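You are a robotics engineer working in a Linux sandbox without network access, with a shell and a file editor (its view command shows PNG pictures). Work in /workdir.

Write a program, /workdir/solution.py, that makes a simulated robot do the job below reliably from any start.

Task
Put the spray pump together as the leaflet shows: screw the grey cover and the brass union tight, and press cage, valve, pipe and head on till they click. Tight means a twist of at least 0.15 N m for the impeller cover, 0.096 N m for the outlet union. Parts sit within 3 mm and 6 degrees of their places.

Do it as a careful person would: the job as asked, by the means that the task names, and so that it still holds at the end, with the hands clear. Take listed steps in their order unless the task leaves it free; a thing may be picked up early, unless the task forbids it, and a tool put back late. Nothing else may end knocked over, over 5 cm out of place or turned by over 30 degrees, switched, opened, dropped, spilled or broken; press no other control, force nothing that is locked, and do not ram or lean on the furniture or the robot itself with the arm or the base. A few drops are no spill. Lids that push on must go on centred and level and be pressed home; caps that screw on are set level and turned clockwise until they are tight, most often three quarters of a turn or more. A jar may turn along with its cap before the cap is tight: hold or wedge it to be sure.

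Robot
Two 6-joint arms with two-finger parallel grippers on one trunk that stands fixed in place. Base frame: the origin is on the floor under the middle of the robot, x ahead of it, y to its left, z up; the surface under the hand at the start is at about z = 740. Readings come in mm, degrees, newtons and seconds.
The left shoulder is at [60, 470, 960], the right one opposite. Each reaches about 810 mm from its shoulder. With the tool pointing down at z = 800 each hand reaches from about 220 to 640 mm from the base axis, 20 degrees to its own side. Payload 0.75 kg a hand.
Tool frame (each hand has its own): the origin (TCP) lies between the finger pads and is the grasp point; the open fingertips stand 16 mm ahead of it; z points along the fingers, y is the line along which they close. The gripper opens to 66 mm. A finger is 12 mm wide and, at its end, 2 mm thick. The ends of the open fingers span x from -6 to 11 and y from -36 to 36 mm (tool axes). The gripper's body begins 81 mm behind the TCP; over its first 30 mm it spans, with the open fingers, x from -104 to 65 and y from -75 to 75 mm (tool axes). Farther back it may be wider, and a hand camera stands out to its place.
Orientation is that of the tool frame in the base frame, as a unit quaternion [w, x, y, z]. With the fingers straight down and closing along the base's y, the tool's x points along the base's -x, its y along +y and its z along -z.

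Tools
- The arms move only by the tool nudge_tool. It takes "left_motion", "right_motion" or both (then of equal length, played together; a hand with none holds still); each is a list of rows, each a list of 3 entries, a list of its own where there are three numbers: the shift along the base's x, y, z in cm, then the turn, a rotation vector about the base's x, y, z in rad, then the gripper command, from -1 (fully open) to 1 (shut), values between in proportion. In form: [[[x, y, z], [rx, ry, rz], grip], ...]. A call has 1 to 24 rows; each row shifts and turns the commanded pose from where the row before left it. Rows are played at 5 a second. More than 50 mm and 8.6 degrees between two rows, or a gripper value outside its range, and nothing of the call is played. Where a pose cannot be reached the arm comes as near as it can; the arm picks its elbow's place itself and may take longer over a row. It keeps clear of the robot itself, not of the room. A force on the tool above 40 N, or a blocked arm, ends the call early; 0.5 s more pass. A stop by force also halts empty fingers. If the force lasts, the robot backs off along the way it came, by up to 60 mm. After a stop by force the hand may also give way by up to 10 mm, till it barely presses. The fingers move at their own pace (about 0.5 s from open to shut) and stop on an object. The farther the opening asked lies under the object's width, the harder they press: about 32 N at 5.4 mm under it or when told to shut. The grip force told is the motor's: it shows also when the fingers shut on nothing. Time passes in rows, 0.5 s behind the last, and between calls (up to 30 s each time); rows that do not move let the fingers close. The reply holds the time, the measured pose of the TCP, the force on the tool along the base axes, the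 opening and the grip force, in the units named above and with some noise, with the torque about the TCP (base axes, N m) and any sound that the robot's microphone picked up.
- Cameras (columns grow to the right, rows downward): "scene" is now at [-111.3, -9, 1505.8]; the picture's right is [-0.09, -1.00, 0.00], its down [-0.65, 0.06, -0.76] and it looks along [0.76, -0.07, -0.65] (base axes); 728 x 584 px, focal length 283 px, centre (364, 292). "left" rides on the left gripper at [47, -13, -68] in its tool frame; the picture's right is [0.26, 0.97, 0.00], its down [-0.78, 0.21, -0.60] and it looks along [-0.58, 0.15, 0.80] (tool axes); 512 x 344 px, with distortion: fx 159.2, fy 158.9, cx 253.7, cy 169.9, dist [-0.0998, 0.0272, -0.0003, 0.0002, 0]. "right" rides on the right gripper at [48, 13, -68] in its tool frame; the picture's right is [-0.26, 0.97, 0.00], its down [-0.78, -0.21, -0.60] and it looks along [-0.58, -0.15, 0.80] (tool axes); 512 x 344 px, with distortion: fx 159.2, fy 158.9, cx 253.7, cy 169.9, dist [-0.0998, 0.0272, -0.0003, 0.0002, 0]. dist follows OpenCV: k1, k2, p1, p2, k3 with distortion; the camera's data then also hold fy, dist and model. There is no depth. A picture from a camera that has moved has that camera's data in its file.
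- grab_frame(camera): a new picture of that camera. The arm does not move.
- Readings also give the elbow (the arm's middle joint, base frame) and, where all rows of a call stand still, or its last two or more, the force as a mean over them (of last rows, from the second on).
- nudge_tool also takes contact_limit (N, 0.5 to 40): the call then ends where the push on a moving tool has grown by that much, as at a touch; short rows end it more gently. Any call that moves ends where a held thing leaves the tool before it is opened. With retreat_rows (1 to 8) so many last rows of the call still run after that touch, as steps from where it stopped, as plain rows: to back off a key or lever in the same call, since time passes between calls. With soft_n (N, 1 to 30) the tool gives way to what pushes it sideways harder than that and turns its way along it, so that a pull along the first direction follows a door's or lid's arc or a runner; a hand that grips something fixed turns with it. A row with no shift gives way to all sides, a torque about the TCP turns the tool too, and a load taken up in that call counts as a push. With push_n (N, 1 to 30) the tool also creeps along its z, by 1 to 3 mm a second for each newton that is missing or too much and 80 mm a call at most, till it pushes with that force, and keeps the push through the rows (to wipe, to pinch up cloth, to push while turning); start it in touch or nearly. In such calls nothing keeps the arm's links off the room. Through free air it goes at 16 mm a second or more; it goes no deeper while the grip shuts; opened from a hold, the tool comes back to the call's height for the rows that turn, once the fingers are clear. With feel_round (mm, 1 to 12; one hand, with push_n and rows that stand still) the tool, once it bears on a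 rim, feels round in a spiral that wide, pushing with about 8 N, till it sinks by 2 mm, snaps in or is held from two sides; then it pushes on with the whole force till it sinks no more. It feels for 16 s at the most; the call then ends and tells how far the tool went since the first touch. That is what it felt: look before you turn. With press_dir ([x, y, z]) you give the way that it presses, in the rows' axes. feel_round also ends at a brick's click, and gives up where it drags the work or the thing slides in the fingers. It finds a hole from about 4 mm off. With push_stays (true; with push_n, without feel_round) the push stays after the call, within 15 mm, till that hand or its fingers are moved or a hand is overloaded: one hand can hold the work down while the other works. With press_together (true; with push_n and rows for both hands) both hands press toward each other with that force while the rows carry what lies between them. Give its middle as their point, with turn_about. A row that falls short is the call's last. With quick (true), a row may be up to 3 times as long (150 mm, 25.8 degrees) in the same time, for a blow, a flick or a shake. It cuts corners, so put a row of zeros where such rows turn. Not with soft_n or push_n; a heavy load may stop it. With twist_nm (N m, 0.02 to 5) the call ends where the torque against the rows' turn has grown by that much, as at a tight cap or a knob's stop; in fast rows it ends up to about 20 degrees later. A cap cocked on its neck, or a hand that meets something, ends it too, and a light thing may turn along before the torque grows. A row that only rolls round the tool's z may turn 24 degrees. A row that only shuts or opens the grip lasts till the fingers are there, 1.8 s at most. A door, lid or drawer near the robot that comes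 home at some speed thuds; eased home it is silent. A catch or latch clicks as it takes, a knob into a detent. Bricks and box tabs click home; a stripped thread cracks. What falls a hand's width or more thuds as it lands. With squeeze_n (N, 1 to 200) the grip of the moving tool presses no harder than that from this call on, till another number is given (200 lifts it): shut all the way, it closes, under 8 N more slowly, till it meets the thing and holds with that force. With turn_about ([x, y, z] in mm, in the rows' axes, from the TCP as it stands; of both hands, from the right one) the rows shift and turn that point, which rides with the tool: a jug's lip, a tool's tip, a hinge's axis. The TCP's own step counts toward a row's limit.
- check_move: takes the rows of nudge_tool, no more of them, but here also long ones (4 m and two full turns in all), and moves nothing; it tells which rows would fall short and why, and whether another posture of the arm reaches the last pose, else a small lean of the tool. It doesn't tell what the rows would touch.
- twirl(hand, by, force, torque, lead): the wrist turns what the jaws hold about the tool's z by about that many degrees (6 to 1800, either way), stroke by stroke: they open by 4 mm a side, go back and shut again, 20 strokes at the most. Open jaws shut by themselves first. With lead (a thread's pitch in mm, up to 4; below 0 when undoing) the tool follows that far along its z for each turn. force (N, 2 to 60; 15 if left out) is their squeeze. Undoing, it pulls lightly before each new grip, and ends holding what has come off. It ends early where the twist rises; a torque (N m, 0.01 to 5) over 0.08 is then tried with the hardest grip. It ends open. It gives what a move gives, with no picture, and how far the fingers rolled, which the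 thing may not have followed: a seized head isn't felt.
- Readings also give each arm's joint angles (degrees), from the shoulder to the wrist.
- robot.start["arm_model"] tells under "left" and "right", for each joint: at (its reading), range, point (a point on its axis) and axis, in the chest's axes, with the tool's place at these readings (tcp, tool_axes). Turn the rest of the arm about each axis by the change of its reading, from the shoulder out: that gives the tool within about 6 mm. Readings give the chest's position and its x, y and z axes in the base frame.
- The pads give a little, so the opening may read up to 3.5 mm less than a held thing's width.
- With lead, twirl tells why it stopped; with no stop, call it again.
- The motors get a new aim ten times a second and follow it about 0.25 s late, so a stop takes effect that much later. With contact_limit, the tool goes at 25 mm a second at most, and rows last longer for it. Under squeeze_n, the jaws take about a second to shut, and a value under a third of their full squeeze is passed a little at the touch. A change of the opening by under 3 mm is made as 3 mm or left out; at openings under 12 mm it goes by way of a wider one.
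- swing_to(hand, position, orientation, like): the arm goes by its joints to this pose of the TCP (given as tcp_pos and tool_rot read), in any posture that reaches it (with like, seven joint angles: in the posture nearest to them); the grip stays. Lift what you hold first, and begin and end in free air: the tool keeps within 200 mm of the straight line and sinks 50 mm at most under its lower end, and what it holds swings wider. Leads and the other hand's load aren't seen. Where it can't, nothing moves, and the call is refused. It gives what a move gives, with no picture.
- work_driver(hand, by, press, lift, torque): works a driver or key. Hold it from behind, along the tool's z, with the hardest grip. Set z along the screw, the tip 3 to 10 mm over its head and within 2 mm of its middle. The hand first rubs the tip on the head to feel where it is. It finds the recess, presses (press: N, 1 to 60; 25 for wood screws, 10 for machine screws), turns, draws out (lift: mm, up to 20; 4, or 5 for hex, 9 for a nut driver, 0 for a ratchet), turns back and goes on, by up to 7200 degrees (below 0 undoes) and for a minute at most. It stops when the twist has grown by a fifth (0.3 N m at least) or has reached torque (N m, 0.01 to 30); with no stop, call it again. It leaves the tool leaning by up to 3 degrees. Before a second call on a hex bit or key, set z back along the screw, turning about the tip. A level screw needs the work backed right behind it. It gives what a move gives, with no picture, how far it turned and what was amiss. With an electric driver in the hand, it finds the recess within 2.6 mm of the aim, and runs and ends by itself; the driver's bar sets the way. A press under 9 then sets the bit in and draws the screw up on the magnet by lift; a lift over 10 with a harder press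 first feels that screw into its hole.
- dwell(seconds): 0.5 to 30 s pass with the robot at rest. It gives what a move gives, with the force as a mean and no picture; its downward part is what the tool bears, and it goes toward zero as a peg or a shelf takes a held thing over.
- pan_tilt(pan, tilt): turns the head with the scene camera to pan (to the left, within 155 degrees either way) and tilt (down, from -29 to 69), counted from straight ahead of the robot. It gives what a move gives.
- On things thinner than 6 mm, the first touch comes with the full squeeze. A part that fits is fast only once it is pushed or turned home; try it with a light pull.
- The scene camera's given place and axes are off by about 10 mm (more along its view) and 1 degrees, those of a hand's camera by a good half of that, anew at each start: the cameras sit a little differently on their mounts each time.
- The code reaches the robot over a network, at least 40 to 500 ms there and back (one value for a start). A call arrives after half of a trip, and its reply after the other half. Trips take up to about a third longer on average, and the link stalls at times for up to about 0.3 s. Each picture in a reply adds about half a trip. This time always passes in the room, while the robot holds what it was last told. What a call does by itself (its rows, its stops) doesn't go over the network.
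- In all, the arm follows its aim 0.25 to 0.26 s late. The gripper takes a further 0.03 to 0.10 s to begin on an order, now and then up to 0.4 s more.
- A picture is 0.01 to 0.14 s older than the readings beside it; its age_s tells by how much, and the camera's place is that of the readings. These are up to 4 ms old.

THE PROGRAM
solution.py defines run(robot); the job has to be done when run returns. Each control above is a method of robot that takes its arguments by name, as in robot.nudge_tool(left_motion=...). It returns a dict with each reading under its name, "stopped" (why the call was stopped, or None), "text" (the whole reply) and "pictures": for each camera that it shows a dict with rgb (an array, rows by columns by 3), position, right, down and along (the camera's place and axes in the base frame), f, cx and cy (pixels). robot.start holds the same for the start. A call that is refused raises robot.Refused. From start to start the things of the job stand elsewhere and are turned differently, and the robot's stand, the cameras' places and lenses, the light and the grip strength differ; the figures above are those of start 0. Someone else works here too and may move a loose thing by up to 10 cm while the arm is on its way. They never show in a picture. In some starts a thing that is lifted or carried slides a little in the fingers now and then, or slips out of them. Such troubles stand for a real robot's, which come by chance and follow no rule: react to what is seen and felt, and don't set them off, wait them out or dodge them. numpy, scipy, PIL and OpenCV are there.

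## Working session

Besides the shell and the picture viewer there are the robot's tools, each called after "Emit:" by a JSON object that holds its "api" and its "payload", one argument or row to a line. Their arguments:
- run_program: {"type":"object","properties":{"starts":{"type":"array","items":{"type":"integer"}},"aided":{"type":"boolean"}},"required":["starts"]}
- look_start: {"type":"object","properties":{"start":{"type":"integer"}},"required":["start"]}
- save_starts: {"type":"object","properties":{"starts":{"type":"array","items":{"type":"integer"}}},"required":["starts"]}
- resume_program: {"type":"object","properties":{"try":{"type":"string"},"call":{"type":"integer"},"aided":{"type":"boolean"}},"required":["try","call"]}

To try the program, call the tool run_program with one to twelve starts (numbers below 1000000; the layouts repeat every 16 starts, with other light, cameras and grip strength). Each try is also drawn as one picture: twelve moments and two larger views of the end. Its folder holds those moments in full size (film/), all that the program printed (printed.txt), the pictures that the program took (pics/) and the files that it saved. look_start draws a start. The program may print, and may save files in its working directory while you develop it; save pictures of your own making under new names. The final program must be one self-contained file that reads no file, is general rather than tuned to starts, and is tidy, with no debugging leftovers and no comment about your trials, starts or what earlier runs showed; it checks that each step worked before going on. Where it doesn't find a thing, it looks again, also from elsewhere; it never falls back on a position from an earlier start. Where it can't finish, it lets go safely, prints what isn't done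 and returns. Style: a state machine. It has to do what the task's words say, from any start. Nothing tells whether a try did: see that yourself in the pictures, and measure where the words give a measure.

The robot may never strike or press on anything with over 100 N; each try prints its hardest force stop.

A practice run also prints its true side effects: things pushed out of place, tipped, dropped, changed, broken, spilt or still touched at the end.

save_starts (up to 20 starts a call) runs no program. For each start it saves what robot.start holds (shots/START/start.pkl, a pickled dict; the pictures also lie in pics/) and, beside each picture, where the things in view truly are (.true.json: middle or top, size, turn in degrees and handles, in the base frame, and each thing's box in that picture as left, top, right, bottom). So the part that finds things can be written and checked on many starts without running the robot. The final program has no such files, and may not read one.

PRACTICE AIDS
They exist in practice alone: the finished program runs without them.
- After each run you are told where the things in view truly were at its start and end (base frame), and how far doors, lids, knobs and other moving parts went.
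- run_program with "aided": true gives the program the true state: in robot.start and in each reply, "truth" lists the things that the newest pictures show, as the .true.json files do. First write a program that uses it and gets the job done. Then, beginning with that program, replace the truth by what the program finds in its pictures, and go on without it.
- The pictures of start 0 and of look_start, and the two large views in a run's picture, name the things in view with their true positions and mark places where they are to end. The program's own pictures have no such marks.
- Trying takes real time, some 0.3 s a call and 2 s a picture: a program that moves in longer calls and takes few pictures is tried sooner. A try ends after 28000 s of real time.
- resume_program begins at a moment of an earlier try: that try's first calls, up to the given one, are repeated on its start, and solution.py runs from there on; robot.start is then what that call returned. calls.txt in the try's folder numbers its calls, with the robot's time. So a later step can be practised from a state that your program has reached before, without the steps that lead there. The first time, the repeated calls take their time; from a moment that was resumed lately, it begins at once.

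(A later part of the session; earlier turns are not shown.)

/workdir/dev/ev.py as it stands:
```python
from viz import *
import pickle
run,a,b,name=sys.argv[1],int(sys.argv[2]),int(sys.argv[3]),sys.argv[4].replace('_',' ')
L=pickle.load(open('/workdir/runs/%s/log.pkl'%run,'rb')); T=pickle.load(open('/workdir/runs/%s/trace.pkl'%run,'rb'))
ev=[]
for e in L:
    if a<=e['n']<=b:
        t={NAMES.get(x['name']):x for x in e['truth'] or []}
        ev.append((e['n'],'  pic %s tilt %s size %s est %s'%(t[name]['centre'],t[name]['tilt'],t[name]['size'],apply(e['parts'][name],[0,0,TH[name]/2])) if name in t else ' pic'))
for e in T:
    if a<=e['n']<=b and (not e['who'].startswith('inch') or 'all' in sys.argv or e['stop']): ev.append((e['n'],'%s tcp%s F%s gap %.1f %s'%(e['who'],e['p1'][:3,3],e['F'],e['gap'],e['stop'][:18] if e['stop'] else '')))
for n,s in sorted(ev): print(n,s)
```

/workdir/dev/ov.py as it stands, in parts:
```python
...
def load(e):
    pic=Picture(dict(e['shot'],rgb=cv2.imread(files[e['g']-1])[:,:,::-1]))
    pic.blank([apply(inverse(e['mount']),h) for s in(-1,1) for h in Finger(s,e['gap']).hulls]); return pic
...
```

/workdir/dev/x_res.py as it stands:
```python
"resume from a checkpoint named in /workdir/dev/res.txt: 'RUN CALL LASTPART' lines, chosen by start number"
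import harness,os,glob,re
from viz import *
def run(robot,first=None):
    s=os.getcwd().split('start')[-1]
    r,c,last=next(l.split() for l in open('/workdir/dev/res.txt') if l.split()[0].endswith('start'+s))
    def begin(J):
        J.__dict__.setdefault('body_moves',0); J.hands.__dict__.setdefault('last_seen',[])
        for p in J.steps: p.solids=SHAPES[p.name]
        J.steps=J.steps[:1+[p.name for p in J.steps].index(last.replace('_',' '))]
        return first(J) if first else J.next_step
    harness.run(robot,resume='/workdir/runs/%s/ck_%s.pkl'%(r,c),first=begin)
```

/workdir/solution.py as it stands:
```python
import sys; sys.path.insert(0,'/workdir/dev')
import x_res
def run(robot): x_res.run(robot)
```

```bash
cd /workdir; cut -c1-170 runs/055_start33/log.txt | grep -v "press " | head -70; grep -n "" runs/054_start66/log.txt | sed -n 135,150p | cut -c1-200; cd dev; python3 ev.py 054_start66 195 207 seal all | cut -c1-200
```

```text
[546] CHECK_BASE union t=1022 cpu=0
[546] LOCATE union t=1022 cpu=0
[552]   adopt union est[ 531. -165.  750.]/98/76 true[ 535. -162.  753.]/100/82
[554]   ends 0.35 est[ 531. -165.  749.]/99/76 true[ 535. -162.  753.]/100/82
[554] ASSESS union est[ 531. -165.  749.]/99/76 true[ 535. -162.  753.]/100/82
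[554] FETCH union t=1043 cpu=2
[554]   hold right slant -110 cost 31 stage 16
[576]   touch F [-3.9 -0.9  7.8] short by [-0.3  0.8  2.1]
[583]   took gap 24.4 F 1.2 pad[ 2.1 -0.7 15.9] axis[55. -0. 14.] unio 0.80/46/1.7
[585]   held gap 24.4 F -1.7 est[ 527. -166.  786.]/95/76 true[ 532. -164.  789.]/100/82 pad[ 2.2 -1.2 16. ] axis[55.  1. 14.] unio 0.84/46/1.0
[585] SET_DOWN union t=1090 cpu=4
[588]   held gap 24.4 F -3.1 est[ 396. -208.  802.]/91/-60 true[ 400. -209.  806.]/95/-57 pad[ 2.  -1.1 16. ] axis[55.  1. 15.] unio 0.87/45/0.7
[596] LOCATE union t=1118 cpu=5
[600]   adopt union est[ 394. -207.  749.]/87/-58 true[ 397. -207.  753.]/90/-58
[602]   ends 0.24 est[ 394. -207.  750.]/87/-59 true[ 397. -207.  753.]/90/-58
[604]   ends 0.27 est[ 394. -207.  750.]/87/-59 true[ 397. -207.  753.]/90/-58
[604] ASSESS union est[ 394. -207.  750.]/87/-59 true[ 397. -207.  753.]/90/-58
[604] FETCH union t=1132 cpu=6
[604]   hold right slant -50 cost 16 direct 16
[623]   took gap 24.4 F 1.6 pad[ 2.8  0.  14.4] axis[ 46.   1. -34.] unio 0.71/36/1.1
[625]   held gap 24.4 F -3.2 est[ 390. -209.  789.]/90/-57 true[ 394. -209.  790.]/90/-57 pad[ 3.1 -0.2 14.1] axis[ 45.  -1. -35.] unio 0.73/36/1.3
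[625] INSERT union t=1165 cpu=8
[628]   held gap 24.4 F 1.4 est[346. -69. 846.]/1/-5 true[348. -69. 847.]/1/100 pad[ 3.1 -0.1 13.3] axis[ 45.  -1. -36.] unio 0.66/36/0.8 body 0.81/127/1.7
[654]   held gap 24.4 F 3.5 est[-0.1  0.2 52.3]/1 true[-0. -0. 53.]/0 pad[ 3.5  0.4 12.1] axis[ 44.  -1. -36.] unio 0.74/35/0.4 body 0.83/123/1.0
[658] LOCATE union t=1218 cpu=10
[662]   jump union 1.1/5 est[ 0.6 -0.3 52.6]/6 true[-0. -0. 53.]/0 unio 0.74/59/1.0
[662] ASSESS union est[ 0.6 -0.4 52.8]/6 true[-0. -0. 53.]/0
[662] SCREW union t=1227 cpu=11
[667]   jump union 2.7/8 est[-1.5 -0.3 50.5]/1 true[-0. -0. 53.]/0 unio 0.87/58/1.7
[711]   jump body 6.8/1 est[307.  -8. 771.]/1/-90 true[308. -11. 771.]/0/-90 body 0.74/142/4.7
[773]     ! nudge_tool stopped in row 17 (right hand): the torque grew by the amount asked; the commanded pose is now the measured one stopped in row 17 (right hand): the
[786]   tighten 0.3 q5 138
[789] LOCATE union t=1473 cpu=15
[794] ASSESS union est[-0.  -0.4 46.9]/3 true[-0.2  0.4 47. ]/0
[794] ACCEPT union t=1484 cpu=16
[794] CHECK_BASE valve t=1484 cpu=16
[794] LOCATE valve t=1484 cpu=16
[799]   adopt valve est[ 507. -346.  750.]/91/-164 true[ 510. -345.  751.]/90/-165
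[799] ASSESS valve est[ 507. -346.  750.]/91/-164 true[ 510. -345.  751.]/90/-165
[799] FETCH valve t=1498 cpu=17
[799]   hold right slant 70 cost 25 stage 20
[827]   took gap 20.0 F 4.1 pad[ 0.7 -0.2 22.7] axis[-55.  -1. -14.] valv 0.64/55/1.2
[829]   held gap 20.0 F -2.5 est[ 500. -342.  787.]/91/-170 true[ 505. -340.  787.]/89/-171 pad[ 0.3  0.1 22.5] axis[-55.  -1. -15.] valv 0.80/55/0.6
[829] SET_DOWN valve t=1549 cpu=20
[832]   held gap 20.0 F 1.2 est[ 392. -209.  797.]/90/-30 true[ 395. -208.  798.]/88/-31 pad[-0.   0.4 22.4] axis[-55.  -2. -15.] valv 0.84/55/0.5
[840] LOCATE valve t=1574 cpu=22
[844]   adopt valve est[ 392. -208.  745.]/92/-30 true[ 394. -209.  751.]/91/-28
[844] ASSESS valve est[ 392. -208.  745.]/92/-30 true[ 394. -209.  751.]/91/-28
[844] FETCH valve t=1581 cpu=23
[844]   hold right slant 60 cost 17 stage 20
[863]   took gap 20.0 F 4.6 pad[ 2.7  0.3 19.5] axis[-49.   0. -28.] valv 0.72/46/0.9
[865]   held gap 20.0 F -2.0 est[ 387. -212.  785.]/91/-30 true[ 389. -212.  787.]/92/-27 pad[ 3.3  0.5 19.5] axis[-49.  -1. -28.] valv 0.80/46/0.8
[865] SET_DOWN valve t=1616 cpu=26
[867]   held gap 20.0 F 2.0 est[ 387. -209.  806.]/13/-61 true[ 391. -209.  807.]/13/-133 pad[ 3.6  0.4 20. ] axis[-50.  -1. -28.] valv 0.94/47/0.8
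[875] LOCATE valve t=1639 cpu=29
[880]   adopt valve est[ 385. -201.  758.]/3/-154 true[ 388. -202.  760.]/0/-130
[880] ASSESS valve est[ 385. -201.  758.]/3/-154 true[ 388. -202.  760.]/0/-130
[880] FETCH valve t=1650 cpu=30
[880]   hold right slant 0 cost 0 direct 20
[897]   took gap 19.8 F 1.9 pad[-1.  -0.6 18.8] axis[ -1.   2. -57.] valv 0.77/48/1.4
[899]   held gap 19.8 F -1.8 est[ 383. -201.  798.]/3/-179 true[ 387. -201.  799.]/0/-131 pad[-0.8 -0.6 18.6] axis[ -1.   1. -57.] valv 0.69/49/0.4
[899] INSERT valve t=1679 cpu=31
[901]   held gap 19.8 F 0.0 est[  0.2   3.9 112.4]/2 true[ -0.2   5.4 113. ]/3 pad[-0.8 -0.6 18.5] axis[ -2.   0. -57.] valv 0.66/45/0.7 body 0.78/136/1.6 unio 0.83/57/0.
[932]   held gap 20.0 F 3.7 est[ 0.2 -1.  77.5]/0 true[-0.2  0.4 79. ]/1 pad[-0.9 -0.4 19. ] axis[ -1.   0. -57.] valv 0.74/49/0.6 body 0.69/126/1.0 unio 0.73/24/0.3
[936]     ! nudge_tool  heard: snap
[939] LOCATE valve t=1738 cpu=33
[943] ASSESS valve est[ 0.2 -0.7 67.7]/1 true[-0.2  0.4 69. ]/1
[943] ACCEPT valve t=1744 cpu=33
[943] CHECK_BASE pipe t=1744 cpu=33
[943] LOCATE pipe t=1744 cpu=33
135:[491]   held gap 38.4 F -2.4 est[585. 169. 775.]/1/75 true[583. 167. 775.]/1/-29 pad[-0.5 -0.8  6.7] axis[-18.   1. -54.] blue 0.60/63/0.8
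136:[491] INSERT blue ring t=837 cpu=64
137:[493]   held gap 38.4 F -0.9 est[ -1.   -1.1 126.4]/2 true[ -0.4   0.5 128. ]/2 pad[-0.3 -1.2  7.3] axis[-17.   1. -55.] blue 0.57/62/0.9 body 0.74/143/0.3 cove 0.76/83/0.5
138:[514]   held gap 37.5 F 1.6 est[ 0.2 -1.1 89.8]/3 true[-0.4  1.5 92. ]/2 pad[ 0.1 -1.9  7.7] axis[-14.   0. -55.] blue 0.57/54/1.5 body 0.83/120/0.4 cove 0.75/53/0.3
139:[523] LOCATE blue ring t=880 cpu=66
140:[527] ASSESS blue ring est[ 0.1 -0.5 69.2]/3 true[ 0.6 -0.5 68. ]/0
141:[527] ACCEPT blue ring t=885 cpu=66
142:[527] CHECK_BASE white ring t=885 cpu=66
143:[527] LOCATE white ring t=885 cpu=66
144:[551]   adopt white ring est[ 702. -227.  757.]/19/-1 true[397. 172. 746.]/0/-3
145:[551] ASSESS white ring est[ 702. -227.  757.]/19/-1 true[397. 172. 746.]/0/-3
146:[551] FETCH white ring t=951 cpu=68
147:[551]   hold right slant -50 cost 39 direct 7.5
148:[555]   unseen white ring whit 0.28/83/2.5
149:[557]   unseen white ring whit 0.19/84/1.4
150:[557] TROUBLE fetch it is no longer where it was
195 inch<approach tcp[323.9  27.  822.3] F[-1.   1.   1.9] gap 4.2 
196 inch<approach tcp[325.4  26.7 821.4] F[ 1.3 -0.8  0.5] gap 4.2 
197 inch<approach tcp[324.3  27.6 819.5] F[-0.3  0.9  2.3] gap 4.2 
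198 inch<approach tcp[324.3  27.6 819.4] F[-0.4  1.9  4. ] gap 4.2 
199 inch<approach tcp[324.4  27.5 819.5] F[-1.1  4.   2.9] gap 4.2 
200 inch<insert tcp[324.9  26.8 819.7] F[-1.7  2.8  4.8] gap 4.2 
201 inch<approach tcp[325.3  26.4 819.6] F[-3.4  3.8  4. ] gap 4.2 
202 inch<approach tcp[325.4  26.3 819.7] F[-3.   3.9  5.1] gap 4.2 
203   pic [301.0, 18.0, 804.0] tilt 5 size [51.0, 50.0, 4.0] est [305.   20.  803.4]
204 press<f tcp[325.8  27.9 819.3] F[-0.3 -2.7  2.3] gap 4.2 
205 open_to<let_go tcp[329.5  30.  819.8] F[ 1.2 -3.5  4.5] gap 14.1 
206 follow<move tcp[327.3  30.5 852.4] F[ 1.6 -2.4 -6.5] gap 14.2 
207 follow<move tcp[302.3  41.4 887.1] F[ 2.5 -4.5 -0.2] gap 65.9 
```

```bash
cd /workdir; cp dev/stub.py solution.py; cat solution.py
```

```text
import sys; sys.path.insert(0,'/workdir/dev')
import harness
def run(robot): harness.run(robot)
```

Emit:
{"api": "run_program", "payload": {
  "starts": [45,63,64,65,67,70,74,77,78,79,82,84],
  "aided": true
}}

```text
start 45: the program ran to its end; ended at 1733 s after 992 calls; force stops 0; side effects: none; picture: runs/056_start45/film.png
truly, at the start (base frame, mm): pump body middle [574.0, -93.0, 771.0], turned 66.0 degrees; impeller middle [503.0, 54.0, 774.0], turned -92.0 degrees; seal ring middle [505.0, 133.0, 763.0], turned -92.0 degrees; coarse filter ring middle [603.0, 27.0, 756.0], turned -178.0 degrees; fine filter ring middle [637.0, 111.0, 753.0], turned 89.0 degrees; impeller cover middle [472.0, 245.0, 767.0], turned 17.0 degrees; filter cage middle [608.0, 262.0, 762.0], turned 158.0 degrees; outlet union middle [551.0, -312.0, 762.0], turned 155.0 degrees; check valve middle [472.0, -400.0, 751.0], turned 93.0 degrees; riser pipe middle [596.0, -263.0, 783.0], turned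 -92.0 degrees; spray head middle [642.0, -381.0, 755.0], turned -16.0 degrees; riser board middle [556.0, -300.0, 750.0], turned -92.0 degrees; filter board middle [547.0, 132.0, 752.0], turned -92.0 degrees
truly, at the end (base frame, mm): pump body middle [307.0, 1.0, 771.0], turned -85.0 degrees; impeller cover middle [305.0, 23.0, 815.0], turned 11.0 degrees; filter cage middle [305.0, 23.0, 824.0], turned 141.0 degrees; outlet union middle [311.0, -42.0, 804.0], turned -83.0 degrees; check valve middle [311.0, -42.0, 829.0], turned 114.0 degrees; riser pipe middle [311.0, -41.0, 871.0], turned -39.0 degrees; spray head middle [312.0, -41.0, 909.0], turned 44.0 degrees; riser board middle [556.0, -300.0, 750.0], turned -92.0 degrees; filter board middle [544.0, 134.0, 752.0], turned -93.0 degrees; folded yellow t-shirt middle [570.0, 726.0, 750.0], turned -91.0 degrees
cover: turned by 732 degrees to a twist of 0.47 N m
union: turned by 1091 degrees to a twist of 0.45 N m
The pump is put together.

start 63: the program ran to its end; ended at 1609 s after 1016 calls; force stops 0; side effects: none; picture: runs/056_start63/film.png
truly, at the start (base frame, mm): pump body middle [559.0, -48.0, 771.0], turned 131.0 degrees; impeller middle [553.0, 112.0, 774.0], turned 179.0 degrees; seal ring middle [517.0, 186.0, 763.0], turned -90.0 degrees; coarse filter ring middle [622.0, 155.0, 756.0], turned 169.0 degrees; fine filter ring middle [465.0, 90.0, 752.0], turned 20.0 degrees; impeller cover middle [497.0, 320.0, 766.0], turned -139.0 degrees; filter cage middle [605.0, 304.0, 765.0], turned -28.0 degrees; outlet union middle [553.0, -210.0, 762.0], turned 165.0 degrees; check valve middle [468.0, -244.0, 753.0], turned 90.0 degrees; riser pipe middle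 [591.0, -211.0, 783.0], turned -82.0 degrees; spray head middle [506.0, -289.0, 764.0], turned 56.0 degrees; riser board middle [558.0, -254.0, 750.0], turned -82.0 degrees; filter board middle [559.0, 186.0, 752.0], turned -90.0 degrees
truly, at the end (base frame, mm): pump body middle [306.0, 4.0, 771.0], turned -91.0 degrees; seal ring middle [306.0, 26.0, 794.0], turned -155.0 degrees; coarse filter ring middle [306.0, 26.0, 815.0], turned 72.0 degrees; fine filter ring middle [306.0, 25.0, 828.0], turned -73.0 degrees; impeller cover middle [306.0, 26.0, 815.0], turned -136.0 degrees; filter cage middle [306.0, 26.0, 824.0], turned -82.0 degrees; outlet union middle [305.0, -39.0, 804.0], turned -150.0 degrees; check valve middle [305.0, -39.0, 829.0], turned 68.0 degrees; riser pipe middle [305.0, -39.0, 871.0], turned -45.0 degrees; spray head middle [305.0, -39.0, 909.0], turned 67.0 degrees; riser board middle [558.0, -255.0, 750.0], turned -82.0 degrees; filter board middle [560.0, 185.0, 752.0], turned -90.0 degrees
cover: turned by 727 degrees to a twist of 0.53 N m
union: turned by 1093 degrees to a twist of 0.34 N m
The pump is put together.

start 64: the program ran to its end; ended at 1453 s after 976 calls; force stops 0; side effects: none; picture: runs/056_start64/film.png
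truly, at the start (base frame, mm): pump body middle [536.0, -64.0, 771.0], turned 121.0 degrees; impeller middle [560.0, 102.0, 774.0], turned 70.0 degrees; seal ring middle [527.0, 204.0, 763.0], turned -88.0 degrees; coarse filter ring middle [634.0, 140.0, 756.0], turned -131.0 degrees; fine filter ring middle [611.0, 206.0, 755.0], turned -88.0 degrees; impeller cover middle [500.0, 301.0, 769.0], turned 106.0 degrees; filter cage middle [627.0, 303.0, 765.0], turned 150.0 degrees; outlet union middle [509.0, -301.0, 763.0], turned 124.0 degrees; check valve middle [522.0, -140.0, 751.0], turned 80.0 degrees; riser pipe middle [598.0, -219.0, 783.0], turned -96.0 degrees; spray head middle [579.0, -268.0, 764.0], turned -51.0 degrees; filter board middle [569.0, 205.0, 752.0], turned -88.0 degrees
truly, at the end (base frame, mm): pump body middle [303.0, -7.0, 771.0], turned -94.0 degrees; seal ring middle [305.0, 14.0, 794.0], turned -158.0 degrees; coarse filter ring middle [305.0, 15.0, 815.0], turned -138.0 degrees; fine filter ring middle [305.0, 15.0, 828.0], turned -145.0 degrees; impeller cover middle [305.0, 15.0, 815.0], turned 59.0 degrees; filter cage middle [305.0, 15.0, 824.0], turned 90.0 degrees; outlet union middle [300.0, -50.0, 804.0], turned -117.0 degrees; check valve middle [300.0, -50.0, 829.0], turned 34.0 degrees; riser pipe middle [300.0, -50.0, 871.0], turned -66.0 degrees; spray head middle [300.0, -50.0, 909.0], turned -21.0 degrees; riser board middle [554.0, -256.0, 750.0], turned -95.0 degrees; filter board middle [570.0, 202.0, 752.0], turned -88.0 degrees
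cover: turned by 733 degrees to a twist of 0.53 N m
blue ring: it is no longer where it was
union: turned by 1111 degrees to a twist of 0.35 N m
The pump is put together.

start 65: the program ran to its end; ended at 2014 s after 1129 calls; force stops 0; side effects: none; picture: runs/056_start65/film.png
truly, at the start (base frame, mm): pump body middle [547.0, -74.0, 771.0], turned -175.0 degrees; impeller middle [515.0, 83.0, 774.0], turned 177.0 degrees; seal ring middle [524.0, 199.0, 763.0], turned -94.0 degrees; coarse filter ring middle [650.0, 69.0, 753.0], turned 165.0 degrees; fine filter ring middle [635.0, 195.0, 755.0], turned 24.0 degrees; impeller cover middle [541.0, 310.0, 769.0], turned 59.0 degrees; filter cage middle [625.0, 271.0, 765.0], turned -77.0 degrees; outlet union middle [535.0, -162.0, 753.0], turned 172.0 degrees; check valve middle [510.0, -345.0, 751.0], turned -75.0 degrees; riser pipe middle [597.0, -211.0, 783.0], turned -90.0 degrees; spray head middle [562.0, -307.0, 764.0], turned -83.0 degrees; folded yellow t-shirt middle [570.0, 776.0, 750.0], turned -91.0 degrees; riser board middle [559.0, -249.0, 750.0], turned -90.0 degrees
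truly, at the end (base frame, mm): pump body middle [334.0, -12.0, 771.0], turned -86.0 degrees; seal ring middle [332.0, 10.0, 794.0], turned -134.0 degrees; coarse filter ring middle [332.0, 10.0, 815.0], turned 138.0 degrees; fine filter ring middle [333.0, 10.0, 828.0], turned 71.0 degrees; impeller cover middle [333.0, 10.0, 815.0], turned 2.0 degrees; filter cage middle [333.0, 10.0, 824.0], turned -121.0 degrees; outlet union middle [337.0, -55.0, 804.0], turned -150.0 degrees; check valve middle [337.0, -55.0, 829.0], turned -149.0 degrees; riser pipe middle [337.0, -55.0, 871.0], turned -60.0 degrees; spray head middle [337.0, -55.0, 909.0], turned -33.0 degrees; riser board middle [557.0, -251.0, 750.0], turned -89.0 degrees; filter board middle [564.0, 195.0, 752.0], turned -94.0 degrees
cover: turned by 743 degrees to a twist of 0.55 N m
union: turned by 1087 degrees to a twist of 0.39 N m
The pump is put together.

start 67: the program ran to its end; ended at 1876 s after 1098 calls; force stops 0; side effects: none; picture: runs/056_start67/film.png
truly, at the start (base frame, mm): pump body middle [593.0, -45.0, 771.0], turned 16.0 degrees; impeller middle [481.0, 110.0, 774.0], turned -2.0 degrees; seal ring middle [517.0, 186.0, 763.0], turned -90.0 degrees; coarse filter ring middle [592.0, 68.0, 756.0], turned -97.0 degrees; fine filter ring middle [579.0, 202.0, 755.0], turned 101.0 degrees; impeller cover middle [517.0, 269.0, 769.0], turned -90.0 degrees; filter cage middle [596.0, 285.0, 765.0], turned -59.0 degrees; outlet union middle [547.0, -190.0, 762.0], turned 162.0 degrees; check valve middle [498.0, -337.0, 753.0], turned 158.0 degrees; riser pipe middle [597.0, -211.0, 783.0], turned -90.0 degrees; spray head middle [557.0, -314.0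, 764.0], turned 59.0 degrees; riser board middle [559.0, -249.0, 750.0], turned -90.0 degrees; filter board middle [559.0, 186.0, 752.0], turned -90.0 degrees
truly, at the end (base frame, mm): pump body middle [321.0, -2.0, 771.0], turned -75.0 degrees; seal ring middle [317.0, 19.0, 794.0], turned 5.0 degrees; coarse filter ring middle [315.0, 19.0, 815.0], turned 52.0 degrees; fine filter ring middle [315.0, 19.0, 828.0], turned 71.0 degrees; impeller cover middle [316.0, 19.0, 815.0], turned 153.0 degrees; filter cage middle [316.0, 19.0, 824.0], turned -100.0 degrees; outlet union middle [332.0, -44.0, 804.0], turned -71.0 degrees; check valve middle [333.0, -44.0, 829.0], turned 29.0 degrees; riser pipe middle [333.0, -44.0, 871.0], turned -61.0 degrees; spray head middle [333.0, -44.0, 909.0], turned 100.0 degrees; riser board middle [558.0, -250.0, 750.0], turned -90.0 degrees; filter board middle [559.0, 184.0, 752.0], turned -90.0 degrees
seal: the left arm was stopped (stopped in row 7 (left hand): the held thing left the tool; the commanded pose is now the measured one)
cover: turned by 729 degrees to a twist of 0.52 N m
blue ring: it is not to be seen at its seat
union: turned by 1139 degrees to a twist of 0.41 N m
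The pump is put together.

start 70: the program ran to its end; ended at 2017 s after 1098 calls; force stops 0; side effects: none; picture: runs/056_start70/film.png
truly, at the start (base frame, mm): pump body middle [525.0, -106.0, 771.0], turned 170.0 degrees; impeller middle [465.0, 91.0, 765.0], turned 176.0 degrees; seal ring middle [517.0, 186.0, 763.0], turned -90.0 degrees; coarse filter ring middle [573.0, 91.0, 756.0], turned -132.0 degrees; fine filter ring middle [622.0, 160.0, 755.0], turned 80.0 degrees; impeller cover middle [517.0, 269.0, 769.0], turned -90.0 degrees; filter cage middle [601.0, 269.0, 765.0], turned -90.0 degrees; outlet union middle [568.0, -203.0, 762.0], turned -3.0 degrees; check valve middle [552.0, -263.0, 760.0], turned 13.0 degrees; riser pipe middle [603.0, -214.0, 783.0], turned -93.0 degrees; spray head middle [720.0, -198.0, 755.0], turned 107.0 degrees; filter board middle [559.0, 186.0, 752.0], turned -90.0 degrees; riser board middle [563.0, -250.0, 750.0], turned -93.0 degrees
truly, at the end (base frame, mm): pump body middle [324.0, -5.0, 771.0], turned -89.0 degrees; seal ring middle [324.0, 17.0, 794.0], turned -136.0 degrees; coarse filter ring middle [323.0, 17.0, 815.0], turned -174.0 degrees; fine filter ring middle [323.0, 17.0, 828.0], turned 42.0 degrees; impeller cover middle [323.0, 17.0, 815.0], turned -133.0 degrees; filter cage middle [323.0, 17.0, 824.0], turned -145.0 degrees; outlet union middle [325.0, -48.0, 804.0], turned 155.0 degrees; check valve middle [325.0, -48.0, 829.0], turned -93.0 degrees; riser pipe middle [325.0, -48.0, 871.0], turned -73.0 degrees; spray head middle [325.0, -48.0, 909.0], turned -62.0 degrees; riser board middle [554.0, -247.0, 750.0], turned -92.0 degrees; filter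 board middle [558.0, 185.0, 752.0], turned -90.0 degrees
cover: turned by 747 degrees to a twist of 0.59 N m
union: turned by 1120 degrees to a twist of 0.41 N m
The pump is put together.

start 74: the program ran to its end; ended at 1383 s after 903 calls; force stops 0; side effects: none; picture: runs/056_start74/film.png
truly, at the start (base frame, mm): pump body middle [538.0, -60.0, 771.0], turned -37.0 degrees; impeller middle [529.0, 112.0, 774.0], turned -114.0 degrees; seal ring middle [534.0, 219.0, 763.0], turned -80.0 degrees; coarse filter ring middle [607.0, 134.0, 756.0], turned 29.0 degrees; fine filter ring middle [626.0, 246.0, 755.0], turned 133.0 degrees; impeller cover middle [489.0, 297.0, 769.0], turned 82.0 degrees; filter cage middle [603.0, 315.0, 765.0], turned -80.0 degrees; outlet union middle [508.0, -173.0, 753.0], turned 70.0 degrees; check valve middle [494.0, -331.0, 760.0], turned -38.0 degrees; riser pipe middle [601.0, -220.0, 783.0], turned -87.0 degrees; spray head middle [580.0, -312.0, 764.0], turned -109.0 degrees; filter board middle [576.0, 226.0, 752.0], turned -80.0 degrees; riser board middle [565.0, -260.0, 750.0], turned -87.0 degrees
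truly, at the end (base frame, mm): pump body middle [310.0, -13.0, 771.0], turned -89.0 degrees; impeller cover middle [309.0, 9.0, 815.0], turned 8.0 degrees; filter cage middle [309.0, 9.0, 824.0], turned -138.0 degrees; outlet union middle [310.0, -56.0, 804.0], turned 161.0 degrees; check valve middle [208.0, -272.0, 751.0], turned 170.0 degrees; riser pipe middle [601.0, -220.0, 783.0], turned -87.0 degrees; spray head middle [580.0, -312.0, 764.0], turned -109.0 degrees; riser board middle [565.0, -260.0, 750.0], turned -87.0 degrees; filter board middle [574.0, 226.0, 752.0], turned -80.0 degrees
cover: turned by 739 degrees to a twist of 0.66 N m
union: turned by 1112 degrees to a twist of 0.33 N m
Not done: valve, pipe, head

start 77: the program ran to its end; ended at 1666 s after 991 calls; force stops 0; side effects: none; picture: runs/056_start77/film.png
truly, at the start (base frame, mm): pump body middle [574.0, -93.0, 771.0], turned 66.0 degrees; impeller middle [503.0, 54.0, 774.0], turned -92.0 degrees; seal ring middle [505.0, 133.0, 763.0], turned -92.0 degrees; coarse filter ring middle [603.0, 27.0, 756.0], turned -178.0 degrees; fine filter ring middle [637.0, 111.0, 753.0], turned 89.0 degrees; impeller cover middle [472.0, 245.0, 767.0], turned 17.0 degrees; filter cage middle [608.0, 262.0, 762.0], turned 158.0 degrees; outlet union middle [551.0, -312.0, 762.0], turned 155.0 degrees; check valve middle [472.0, -400.0, 751.0], turned 93.0 degrees; riser pipe middle [596.0, -263.0, 783.0], turned -92.0 degrees; spray head middle [642.0, -381.0, 755.0], turned -16.0 degrees; filter board middle [547.0, 132.0, 752.0], turned -92.0 degrees; riser board middle [556.0, -300.0, 750.0], turned -92.0 degrees
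truly, at the end (base frame, mm): pump body middle [304.0, -7.0, 771.0], turned -115.0 degrees; seal ring middle [313.0, 14.0, 794.0], turned -162.0 degrees; coarse filter ring middle [313.0, 13.0, 815.0], turned 64.0 degrees; fine filter ring middle [313.0, 12.0, 828.0], turned -46.0 degrees; impeller cover middle [313.0, 13.0, 815.0], turned -79.0 degrees; filter cage middle [313.0, 13.0, 824.0], turned 107.0 degrees; outlet union middle [285.0, -46.0, 804.0], turned -127.0 degrees; check valve middle [285.0, -46.0, 829.0], turned -27.0 degrees; riser pipe middle [286.0, -46.0, 871.0], turned -41.0 degrees; spray head middle [286.0, -45.0, 909.0], turned 44.0 degrees; riser board middle [557.0, -300.0, 750.0], turned -92.0 degrees; filter board middle [544.0, 132.0, 752.0], turned -93.0 degrees; folded yellow t-shirt middle [570.0, 726.0, 750.0], turned -91.0 degrees
cover: turned by 728 degrees to a twist of 0.53 N m
union: turned by 1172 degrees to a twist of 0.36 N m
The pump is put together.

start 78: the program ran to its end; ended at 2002 s after 1032 calls; force stops 0; side effects: none; picture: runs/056_start78/film.png
truly, at the start (base frame, mm): pump body middle [599.0, -57.0, 771.0], turned 37.0 degrees; impeller middle [550.0, 103.0, 774.0], turned -7.0 degrees; seal ring middle [515.0, 186.0, 763.0], turned -87.0 degrees; coarse filter ring middle [636.0, 88.0, 756.0], turned 77.0 degrees; fine filter ring middle [596.0, 208.0, 755.0], turned 97.0 degrees; impeller cover middle [475.0, 259.0, 769.0], turned 23.0 degrees; filter cage middle [645.0, 295.0, 762.0], turned -111.0 degrees; outlet union middle [550.0, -264.0, 762.0], turned 5.0 degrees; check valve middle [544.0, -302.0, 760.0], turned 98.0 degrees; riser pipe middle [590.0,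 -219.0, 783.0], turned -91.0 degrees; spray head middle [603.0, -278.0, 764.0], turned 160.0 degrees; folded yellow t-shirt middle [570.0, 776.0, 750.0], turned -91.0 degrees; riser board middle [551.0, -256.0, 750.0], turned -91.0 degrees
truly, at the end (base frame, mm): pump body middle [310.0, 10.0, 771.0], turned -63.0 degrees; impeller cover middle [300.0, 30.0, 815.0], turned -2.0 degrees; filter cage middle [300.0, 30.0, 824.0], turned -93.0 degrees; outlet union middle [254.0, -8.0, 753.0], turned 16.0 degrees; check valve middle [544.0, -302.0, 760.0], turned 98.0 degrees; riser pipe middle [590.0, -218.0, 783.0], turned -98.0 degrees; spray head middle [603.0, -278.0, 764.0], turned 160.0 degrees; riser board middle [551.0, -256.0, 750.0], turned -91.0 degrees; filter board middle [555.0, 188.0, 752.0], turned -87.0 degrees
cover: turned by 725 degrees to a twist of 0.55 N m
union: the right arm was stopped (stopped in row 8 (right hand): the held thing left the tool; the commanded pose is now the measured one)
union: the fingers do not close on it
union: it is not to be seen at its seat
union: there is no way to take it
union: there is no way to take it
union: there is no way to take it
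Not done: union, valve, pipe, head

start 79: the program ran to its end; ended at 1763 s after 1095 calls; force stops 0; side effects: none; picture: runs/056_start79/film.png
truly, at the start (base frame, mm): pump body middle [559.0, -48.0, 771.0], turned 131.0 degrees; impeller middle [553.0, 112.0, 774.0], turned 179.0 degrees; seal ring middle [517.0, 186.0, 763.0], turned -90.0 degrees; coarse filter ring middle [622.0, 155.0, 756.0], turned 169.0 degrees; fine filter ring middle [465.0, 90.0, 752.0], turned 20.0 degrees; impeller cover middle [497.0, 320.0, 766.0], turned -139.0 degrees; filter cage middle [605.0, 304.0, 765.0], turned -28.0 degrees; outlet union middle [553.0, -210.0, 762.0], turned 165.0 degrees; check valve middle [468.0, -244.0, 753.0], turned 90.0 degrees; riser pipe middle [591.0, -211.0, 783.0], turned -82.0 degrees; spray head middle [506.0, -289.0, 764.0], turned 56.0 degrees; riser board middle [558.0, -254.0, 750.0], turned -82.0 degrees; filter board middle [559.0, 186.0, 752.0], turned -90.0 degrees
truly, at the end (base frame, mm): pump body middle [312.0, -2.0, 771.0], turned -84.0 degrees; seal ring middle [310.0, 20.0, 794.0], turned -127.0 degrees; coarse filter ring middle [309.0, 20.0, 815.0], turned 50.0 degrees; fine filter ring middle [309.0, 20.0, 828.0], turned -31.0 degrees; impeller cover middle [309.0, 20.0, 815.0], turned -127.0 degrees; filter cage middle [309.0, 20.0, 824.0], turned -77.0 degrees; outlet union middle [316.0, -44.0, 804.0], turned -93.0 degrees; check valve middle [316.0, -44.0, 829.0], turned 62.0 degrees; riser pipe middle [316.0, -44.0, 871.0], turned -45.0 degrees; spray head middle [316.0, -44.0, 909.0], turned -115.0 degrees; riser board middle [550.0, -255.0, 750.0], turned -80.0 degrees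; filter board middle [558.0, 188.0, 752.0], turned -90.0 degrees
cover: turned by 724 degrees to a twist of 0.51 N m
union: turned by 1093 degrees to a twist of 0.41 N m
head: it does not go in
The pump is put together.

start 82: the program ran to its end; ended at 1393 s after 974 calls; force stops 0; side effects: none; picture: runs/056_start82/film.png
truly, at the start (base frame, mm): pump body middle [534.0, -98.0, 771.0], turned -13.0 degrees; impeller middle [450.0, 46.0, 754.0], turned -44.0 degrees; seal ring middle [517.0, 186.0, 763.0], turned -90.0 degrees; coarse filter ring middle [590.0, 167.0, 756.0], turned 61.0 degrees; fine filter ring middle [462.0, 111.0, 752.0], turned 84.0 degrees; impeller cover middle [466.0, 287.0, 767.0], turned 172.0 degrees; filter cage middle [583.0, 266.0, 765.0], turned 172.0 degrees; outlet union middle [502.0, -255.0, 762.0], turned -158.0 degrees; check valve middle [493.0, -316.0, 760.0], turned -91.0 degrees; riser pipe middle [591.0, -215.0, 783.0], turned -87.0 degrees; spray head middle [591.0, -318.0, 764.0], turned 89.0 degrees; filter board middle [559.0, 186.0, 752.0], turned -90.0 degrees; riser board middle [555.0, -255.0, 750.0], turned -87.0 degrees
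truly, at the end (base frame, mm): pump body middle [310.0, -4.0, 771.0], turned -84.0 degrees; seal ring middle [308.0, 17.0, 794.0], turned -134.0 degrees; coarse filter ring middle [308.0, 17.0, 815.0], turned 42.0 degrees; fine filter ring middle [308.0, 17.0, 828.0], turned 14.0 degrees; impeller cover middle [308.0, 17.0, 815.0], turned 47.0 degrees; filter cage middle [308.0, 17.0, 824.0], turned 120.0 degrees; outlet union middle [315.0, -47.0, 804.0], turned -124.0 degrees; check valve middle [314.0, -48.0, 829.0], turned 71.0 degrees; riser pipe middle [314.0, -49.0, 872.0], turned -57.0 degrees; spray head middle [314.0, -49.0, 909.0], turned 131.0 degrees; riser board middle [554.0, -256.0, 750.0], turned -87.0 degrees; filter board middle [559.0, 184.0, 752.0], turned -90.0 degrees
cover: turned by 726 degrees to a twist of 0.60 N m
union: turned by 1090 degrees to a twist of 0.34 N m
The pump is put together.

start 84: the program ran to its end; ended at 1586 s after 1090 calls; force stops 0; side effects: none; picture: runs/056_start84/film.png
truly, at the start (base frame, mm): pump body middle [550.0, -69.0, 771.0], turned 30.0 degrees; impeller middle [507.0, 121.0, 774.0], turned -96.0 degrees; seal ring middle [515.0, 201.0, 763.0], turned -96.0 degrees; coarse filter ring middle [590.0, 112.0, 756.0], turned -96.0 degrees; fine filter ring middle [582.0, 199.0, 755.0], turned -105.0 degrees; impeller cover middle [531.0, 312.0, 769.0], turned 16.0 degrees; filter cage middle [642.0, 265.0, 765.0], turned 49.0 degrees; outlet union middle [549.0, -229.0, 762.0], turned 88.0 degrees; check valve middle [412.0, -280.0, 751.0], turned -8.0 degrees; riser pipe middle [590.0, -194.0, 783.0], turned -89.0 degrees; spray head middle [622.0, -296.0, 764.0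], turned -9.0 degrees; riser board middle [552.0, -232.0, 750.0], turned -89.0 degrees; filter board middle [557.0, 196.0, 752.0], turned -96.0 degrees
truly, at the end (base frame, mm): pump body middle [321.0, -4.0, 771.0], turned -76.0 degrees; seal ring middle [315.0, 17.0, 794.0], turned -123.0 degrees; coarse filter ring middle [315.0, 17.0, 815.0], turned 160.0 degrees; fine filter ring middle [315.0, 18.0, 828.0], turned -92.0 degrees; impeller cover middle [316.0, 17.0, 815.0], turned 4.0 degrees; filter cage middle [316.0, 17.0, 824.0], turned 20.0 degrees; outlet union middle [332.0, -46.0, 804.0], turned -109.0 degrees; check valve middle [332.0, -46.0, 829.0], turned -93.0 degrees; riser pipe middle [332.0, -45.0, 871.0], turned -60.0 degrees; spray head middle [332.0, -44.0, 909.0], turned 31.0 degrees; riser board middle [553.0, -232.0, 750.0], turned -90.0 degrees; filter board middle [555.0, 194.0, 752.0], turned -96.0 degrees
cover: turned by 725 degrees to a twist of 0.53 N m
union: turned by 1127 degrees to a twist of 0.38 N m
The pump is put together.
```

```bash
cd /workdir; grep -n "LOCATE valve" runs/056_start74/log.txt | head -1; sed -n '/LOCATE valve/,$p' runs/056_start74/log.txt | cut -c1-190 | head -30; echo; sed -n '/LOCATE union/,$p' runs/056_start78/log.txt | grep -v "press \|unseen" | cut -c1-190 | head -75
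```

```text
192:[794] LOCATE valve t=1173 cpu=78
[794] LOCATE valve t=1173 cpu=78
[809]   adopt head est[ 585. -311.  760.]/1/141 true[ 580. -312.  764.]/0/161
[809]   adopt pipe est[ 606. -216.  781.]/1/-111 true[ 601. -220.  783.]/0/-177
[835]   adopt valve est[ 211. -270.  747.]/87/-101 true[ 208. -272.  751.]/90/80
[861]   adopt valve est[ 206. -277.  756.]/91/-104 true[ 208. -272.  751.]/90/80
[881]   adopt valve est[ 212. -264.  756.]/98/-99 true[ 208. -272.  751.]/90/80
[901] FINISH valve t=1379 cpu=86

[549] LOCATE union t=946 cpu=64
[554]   adopt union est[ 550. -275.  754.]/94/-86 true[ 550. -264.  762.]/90/-85
[556]   ends 0.21 est[ 551. -274.  757.]/93/-86 true[ 550. -264.  762.]/90/-85
[558]   ends 0.19 est[ 553. -273.  756.]/88/-87 true[ 550. -264.  762.]/90/-85
[558] ASSESS union est[ 553. -273.  756.]/88/-87 true[ 550. -264.  762.]/90/-85
[558] FETCH union t=968 cpu=65
[558]   hold right slant -50 cost 28 direct 16
[575]   touch F [-0.3 -0.9  5.1] short by [1.1 0.3 1.7]
[584]   took gap 24.3 F 0.6 pad[-0.2 -0.  13.3] axis[ 46.  -0. -34.] unio 0.66/30/0.5
[585]     ! nudge_tool stopped in row 8 (right hand): the held thing left the tool; the commanded pose is now the measured one stopped in row 8 (right hand): the held thing left the tool; th
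[586] TROUBLE fetch the right arm was stopped (stopped in row 8 (right hand): the held thing left the tool; the commanded pose is now the measured one)
[586] RECOVER union est[ 548. -275.  790.]/89/-86 true[ 565. -224.  764.]/50/-174
[589] CHECK_BASE union t=1016 cpu=67
[591] LOCATE union t=1020 cpu=68
[595]   adopt union est[ 570. -232.  756.]/88/31 true[ 565. -224.  764.]/50/-174
[598]   ends -0.04 est[ 570. -232.  758.]/87/31 true[ 565. -224.  764.]/50/-174
[601]   ends 0.15 est[ 570. -232.  758.]/87/31 true[ 565. -224.  764.]/50/-174
[604]   ends 0.07 est[ 570. -232.  758.]/87/31 true[ 565. -224.  764.]/50/-174
[604] ASSESS union est[ 570. -232.  758.]/87/31 true[ 565. -224.  764.]/50/-174
[604] FETCH union t=1059 cpu=69
[604]   hold right slant 100 cost 31 stage 16
[621]   took gap 24.3 F 3.1 pad[ 2.2  0.1 18.5] axis[-56.   1.   9.] unio 0.52/41/0.6
[623]   held gap 24.3 F -3.7 est[ 566. -234.  789.]/86/31 true[ 563. -226.  796.]/51/-175 pad[ 2.5  0.5 18.1] axis[-57.  -1.   7.] unio 0.51/47/1.2
[623] SET_DOWN union t=1089 cpu=71
[625]   held gap 24.3 F -1.8 est[ 393. -208.  802.]/89/89 true[ 391. -203.  809.]/56/-114 pad[ 2.3  0.5 17.7] axis[-57.  -1.   7.] unio 0.41/50/0.5
[633] LOCATE union t=1108 cpu=72
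[637]   adopt union est[ 391. -216.  757.]/177/156 true[ 392. -207.  755.]/51/-114
[639]   ends -0.15 est[ 391. -217.  758.]/177/178 true[ 392. -207.  755.]/51/-114
[639]   TURN ROUND est[ 391. -217.  761.]/3/-2 true[ 392. -207.  755.]/51/-114
[642]   ends -0.00 est[ 393. -216.  754.]/3/-154 true[ 392. -207.  755.]/51/-114
[645]   ends -0.06 est[ 394. -213.  753.]/3/-140 true[ 392. -207.  755.]/51/-114
[645] ASSESS union est[ 394. -213.  753.]/3/-140 true[ 392. -207.  755.]/51/-114
[645] FETCH union t=1137 cpu=74
[645]   hold right slant 0 cost 2 direct 16
[661]   took gap 26.5 F 2.1 pad[ 0.2  0.9 13.1] axis[  5.   0. -57.] unio 0.38/46/1.6
[663]   held gap 26.5 F -3.2 est[ 395. -215.  793.]/5/121 true[ 394. -205.  795.]/51/-114 pad[ 0.2  1.  13.6] axis[  6.   1. -57.] unio 0.42/46/1.0
[663] INSERT union t=1163 cpu=75
[665]   held gap 26.5 F -0.6 est[11.6  2.2 88.9]/2 true[ 8.3  3.7 89. ]/47 pad[ 0.2  1.1 13.1] axis[  6.   3. -57.] unio 0.61/44/1.0 body 0.70/153/0.9
[684]   held gap 26.2 F 0.3 est[-1.  -0.9 51.9]/1 true[-2.7 -0.3 54. ]/47 pad[ 0.4  0.8 13.6] axis[  6.   3. -57.] unio 0.41/45/1.0 body 0.84/92/0.9
[688] LOCATE union t=1201 cpu=77
[692] ASSESS union est[-1.3  0.9 50.8]/4 true[-3.7  0.7 52. ]/52
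[692] SCREW union t=1208 cpu=77
[769]   adopt union est[ 1.   1.8 52.9]/17 true[-1.7 -1.3 52. ]/58
[790]   adopt union est[ 4.3 -0.1 50.4]/22 true[-5.7 -5.3 52. ]/90
[795]     ! nudge_tool stopped in row 3 (right hand): the held thing left the tool; the commanded pose is now the measured one stopped in row 3 (right hand): the held thing left the tool; th
[811] TROUBLE screw the fingers do not close on it
[811] RECOVER union est[ 3.8 -0.1 48.7]/22 true[-75.7  20.7  -4. ]/121
[812] CHECK_BASE union t=1461 cpu=85
[815] LOCATE union t=1469 cpu=86
[822] TROUBLE locate it is not to be seen at its seat
[822] RECOVER union est[-0.2  0.2 53. ]/0 true[-75.7  20.7  -4. ]/121
[823] CHECK_BASE union t=1487 cpu=88
[825] LOCATE union t=1491 cpu=88
[829]   adopt union est[255. -15. 752.]/124/25 true[254.  -8. 753.]/121/-74
[833]   ends 0.10 est[255. -15. 749.]/124/25 true[254.  -8. 753.]/121/-74
[835]   ends 0.16 est[255. -15. 749.]/124/25 true[254.  -8. 753.]/121/-74
[837]   ends 0.21 est[255. -15. 748.]/124/25 true[254.  -8. 753.]/121/-74
[837] ASSESS union est[255. -15. 748.]/124/25 true[254.  -8. 753.]/121/-74
[837] FETCH union t=1516 cpu=90
[837] TROUBLE fetch there is no way to take it
[837] RECOVER union est[255. -15. 748.]/124/25 true[254.  -8. 753.]/121/-74
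[838] CHECK_BASE union t=1521 cpu=92
[840] LOCATE union t=1525 cpu=92
[844]   adopt union est[257. -14. 752.]/121/29 true[254.  -8. 753.]/121/-74
[847]   ends 0.11 est[257. -14. 751.]/121/28 true[254.  -8. 753.]/121/-74
[849]   ends 0.09 est[257. -14. 751.]/121/27 true[254.  -8. 753.]/121/-74
[851]   ends 0.18 est[257. -14. 751.]/121/27 true[254.  -8. 753.]/121/-74
[851] ASSESS union est[257. -14. 751.]/121/27 true[254.  -8. 753.]/121/-74
[851] FETCH union t=1552 cpu=94
[851] TROUBLE fetch there is no way to take it
[851] RECOVER union est[257. -14. 751.]/121/27 true[254.  -8. 753.]/121/-74
[852] CHECK_BASE union t=1557 cpu=96
[854] LOCATE union t=1560 cpu=96
[858]   adopt union est[257. -14. 752.]/123/25 true[254.  -8. 753.]/121/-74
[861]   ends 0.13 est[257. -14. 751.]/124/25 true[254.  -8. 753.]/121/-74
```

```bash
cd /workdir; sed -n 1,159p src/c_shapes.py | grep -v "^$" | sed -n '/^SHAPES\|^NECK/,$p' | cut -c1-220; cd dev; python3 - <<'E'
import pickle,sys
from viz import *
L=pickle.load(open('../runs/056_start74/log.pkl','rb'))
last=None
for e in L:
    for t in e['truth'] or []:
        if t['name']=='check valve':
            k=(tuple(np.round(t['centre'])),t['tilt'])
            if k!=last: print(e['n'],e['side'],k,t['yaw'])
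            last=k; ln=e['n']
            if 480<e['n']<620: print('   seen',e['n'],end='')
E
sed -n '/LOCATE union/,/INSERT union/p' ../runs/056_start74/log.txt | cut -c1-170
```

```text
NECK, OUTLET = -21.7, 43.4
SHAPES = {
    "body": [tube(16.4, 19.4, 48, 62.5, x=NECK), tube(6.5, 11.8, 6.5, 55, x=OUTLET),
             turned((13.2, 5.1), (13.2, 9), half=(50.6, 22.7)),
             turned((11.2, 6.5), (11.2, 50.9), x=NECK, half=(17.75, 17.75)),
             turned((2, 6.5), (2, 48), x=20, half=(14, 5.2))],
    "impeller": [turned((7.7, 0), (7.7, 24.6)), turned((15.1, 24.4), (15.1, 24.9)),
                 turned((14, 24.9), (13, 31.8), sharp=False), turned((4.2, 31.8), (4.2, 49.3), (3.7, 50))],
    "seal": [tube(19.9, 25.7, 0.6, 1.9)],
    "cover": [turned((26.2, 0), (26.2, 11.5), (8.7, 11.5), (8.7, 39.4))],
    "blue ring": [tube(9.3, 20.7, 0, 12.9)],
    "white ring": [tube(9.6, 21.0, 0, 11.2)],
    "cage": [Solid([(0, 0), (24.8, 0), (24.8, 30.1), (0, 32)])],
    "union": [turned((5.2, 0), (6.2, 9), (12.5, 9), (12.5, 21.3), (5.8, 21.3), (5.8, 31.2), (5.2, 34))],
    "valve": [Solid([(0, 12), (7.2, 12), (7.2, 0), (10.5, 0), (10.5, 16), (10.6, 16), (10.6, 21.2), (10.5, 28),
                     (5.3, 28), (5.3, 38.4), (4.3, 40), (0, 40)])],
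    "pipe": [turned((8.5, 0), (8.5, 56), (4.4, 56), (4.4, 66.2), (3.5, 68))],
    "head": [Solid([(0, 12), (5.8, 12), (5.8, 0), (8.1, 0), (8.1, 21), (18.9, 21), (18.9, 28.7), (13, 30), (0, 30)])],
}
# Turns the union about the middle of its collar.
END_FOR_END = pose(rot_y(180), [0, 0, 30.3])
# A part's colour, its log brightness against the wood, and the tilts at which it comes to rest.
Look = namedtuple("Look", "tint shade rests")
LOOKS = {"body": Look("grey", -1.1, (0,)), "impeller": Look("grey", 0.0, (0, 74)), "seal": Look("red", -0.3, (0,)),
         "cover": Look("grey", 0.0, (0, 122)), "blue ring": Look("blue", -0.7, (0,)), "white ring": Look("grey", 0.3, (0,)),
         "cage": Look("grey", -1.0, (0, 90, 180)), "union": Look("yellow", -0.6, (90, 0, 180)), "valve": Look("teal", -0.3, (0, 90)),
         "pipe": Look("grey", 0.1, (0, 90)), "head": Look("yellow", -0.1, (0, 62, 180))}
4 left ((np.float64(494.0), np.float64(-331.0), np.float64(760.0)), 90) -38.0
   seen 488   seen 495   seen 497   seen 499   seen 501   seen 503   seen 505   seen 516   seen 518   seen 520   seen 522   seen 525   seen 530   seen 533   seen 535   seen 547   seen 567   seen 569   seen 572   seen 574   seen 577   seen 580   seen 582   seen 584   seen 586   seen 597602 right ((np.float64(208.0), np.float64(-272.0), np.float64(751.0)), 90) 170.0
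   seen 602   seen 607   seen 609   seen 611[569] LOCATE union t=828 cpu=64
[574]   adopt union est[ 510. -174.  750.]/87/-19 true[ 508. -173.  753.]/90/-20
[577]   ends 0.18 est[ 510. -174.  751.]/88/-20 true[ 508. -173.  753.]/90/-20
[580]   ends 0.17 est[ 510. -174.  750.]/88/-20 true[ 508. -173.  753.]/90/-20
[580] ASSESS union est[ 510. -174.  750.]/88/-20 true[ 508. -173.  753.]/90/-20
[580] FETCH union t=855 cpu=65
[580]   hold right slant 90 cost 28 stage 16
[596]   touch F [-6.1 -4.4  7.6] short by [-0.   0.7  6.1]
[607]   took gap 24.5 F -0.2 pad[-2.5  0.2 15.9] axis[-57.  -0.  -1.] unio 0.74/50/1.0
[609]   held gap 24.5 F -3.1 est[ 508. -176.  785.]/89/-20 true[ 506. -175.  787.]/90/-18 pad[-2.2  0.  16. ] axis[-57.   0.  -1.] unio 0.74/50/0.5
[609] SET_DOWN union t=887 cpu=67
[611]   held gap 24.5 F -2.8 est[ 393. -210.  801.]/91/89 true[ 391. -210.  803.]/91/94 pad[-2.1  0.2 15.9] axis[-57.  -0.   1.] unio 0.85/49/0.8
[620] LOCATE union t=907 cpu=67
[624]   adopt union est[ 390. -210.  751.]/93/88 true[ 387. -211.  753.]/90/90
[626]   ends 0.25 est[ 389. -211.  752.]/93/88 true[ 387. -211.  753.]/90/90
[628]   ends 0.23 est[ 389. -211.  752.]/93/88 true[ 387. -211.  753.]/90/90
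[628] ASSESS union est[ 389. -211.  752.]/93/88 true[ 387. -211.  753.]/90/90
[628] FETCH union t=917 cpu=69
[628]   hold right slant -50 cost 19 direct 16
[652]   jump union 3.3/2 est[ 389. -210.  752.]/90/89 true[ 387. -211.  753.]/90/90 unio 0.74/57/1.3
[656]   took gap 24.2 F 2.3 pad[ 2.8  0.4 16.1] axis[ 44.   0. -36.] unio 0.73/43/1.2
[658]   held gap 24.2 F -2.8 est[ 388. -211.  791.]/89/89 true[ 387. -211.  791.]/90/88 pad[ 2.6  0.3 15.8] axis[ 43.  -0. -37.] unio 0.67/44/0.8
[658] INSERT union t=954 cpu=71
[682] LOCATE union t=986 cpu=73
[686] ASSESS union est[-0.4 -0.3 52.3]/1 true[-0.5  0.2 53. ]/0
[686] SCREW union t=994 cpu=73
[726]     press 10 [0.6 0.9 7. ] [308.2 -52.2 819.7]
[729]     press 10 [ 1.1  0.3 11.6] [308.  -54.6 818.2]
[734]   jump body 3.5/0 est[306. -11. 772.]/0/-88 true[304. -12. 771.]/0/-88 body 0.82/132/2.3
[740]     press 10 [2.4 3.7 0.5] [307.9 -54.2 820.3]
[741]     press 10 [-0.3  0.8 11.7] [308.  -54.2 820.3]
[743]     press 10 [1.7 3.9 7.8] [307.9 -54.5 819.2]
[760]     press 10 [-1.2 -1.4  8. ] [309.6 -56.  820.1]
[762]     press 10 [-0.3  1.4  9.7] [310.  -54.8 819.5]
[764]     press 10 [ 0.   0.3 12.8] [311.  -55.5 818.6]
[773]     press 10 [-2.6 -3.1  7.2] [311.4 -56.2 818.5]
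[775]     ! nudge_tool stopped in row 21 (right hand): the torque grew by the amount asked; the commanded pose is now the measured one stopped in row 21 (right hand): the
[777]     press 20 [ 1.4  4.4 20.7] [311.7 -55.8 816.9]
[787]   tighten 0.33 q5 53
[790] LOCATE union t=1167 cpu=78
[794] ASSESS union est[-0.1 -0.4 47.2]/1 true[-0.8  0.4 47. ]/0
[794] ACCEPT union t=1173 cpu=78
[794] CHECK_BASE valve t=1173 cpu=78
[794] LOCATE valve t=1173 cpu=78
[809]   adopt head est[ 585. -311.  760.]/1/141 true[ 580. -312.  764.]/0/161
[809]   adopt pipe est[ 606. -216.  781.]/1/-111 true[ 601. -220.  783.]/0/-177
[835]   adopt valve est[ 211. -270.  747.]/87/-101 true[ 208. -272.  751.]/90/80
[861]   adopt valve est[ 206. -277.  756.]/91/-104 true[ 208. -272.  751.]/90/80
[881]   adopt valve est[ 212. -264.  756.]/98/-99 true[ 208. -272.  751.]/90/80
[901] FINISH valve t=1379 cpu=86
```

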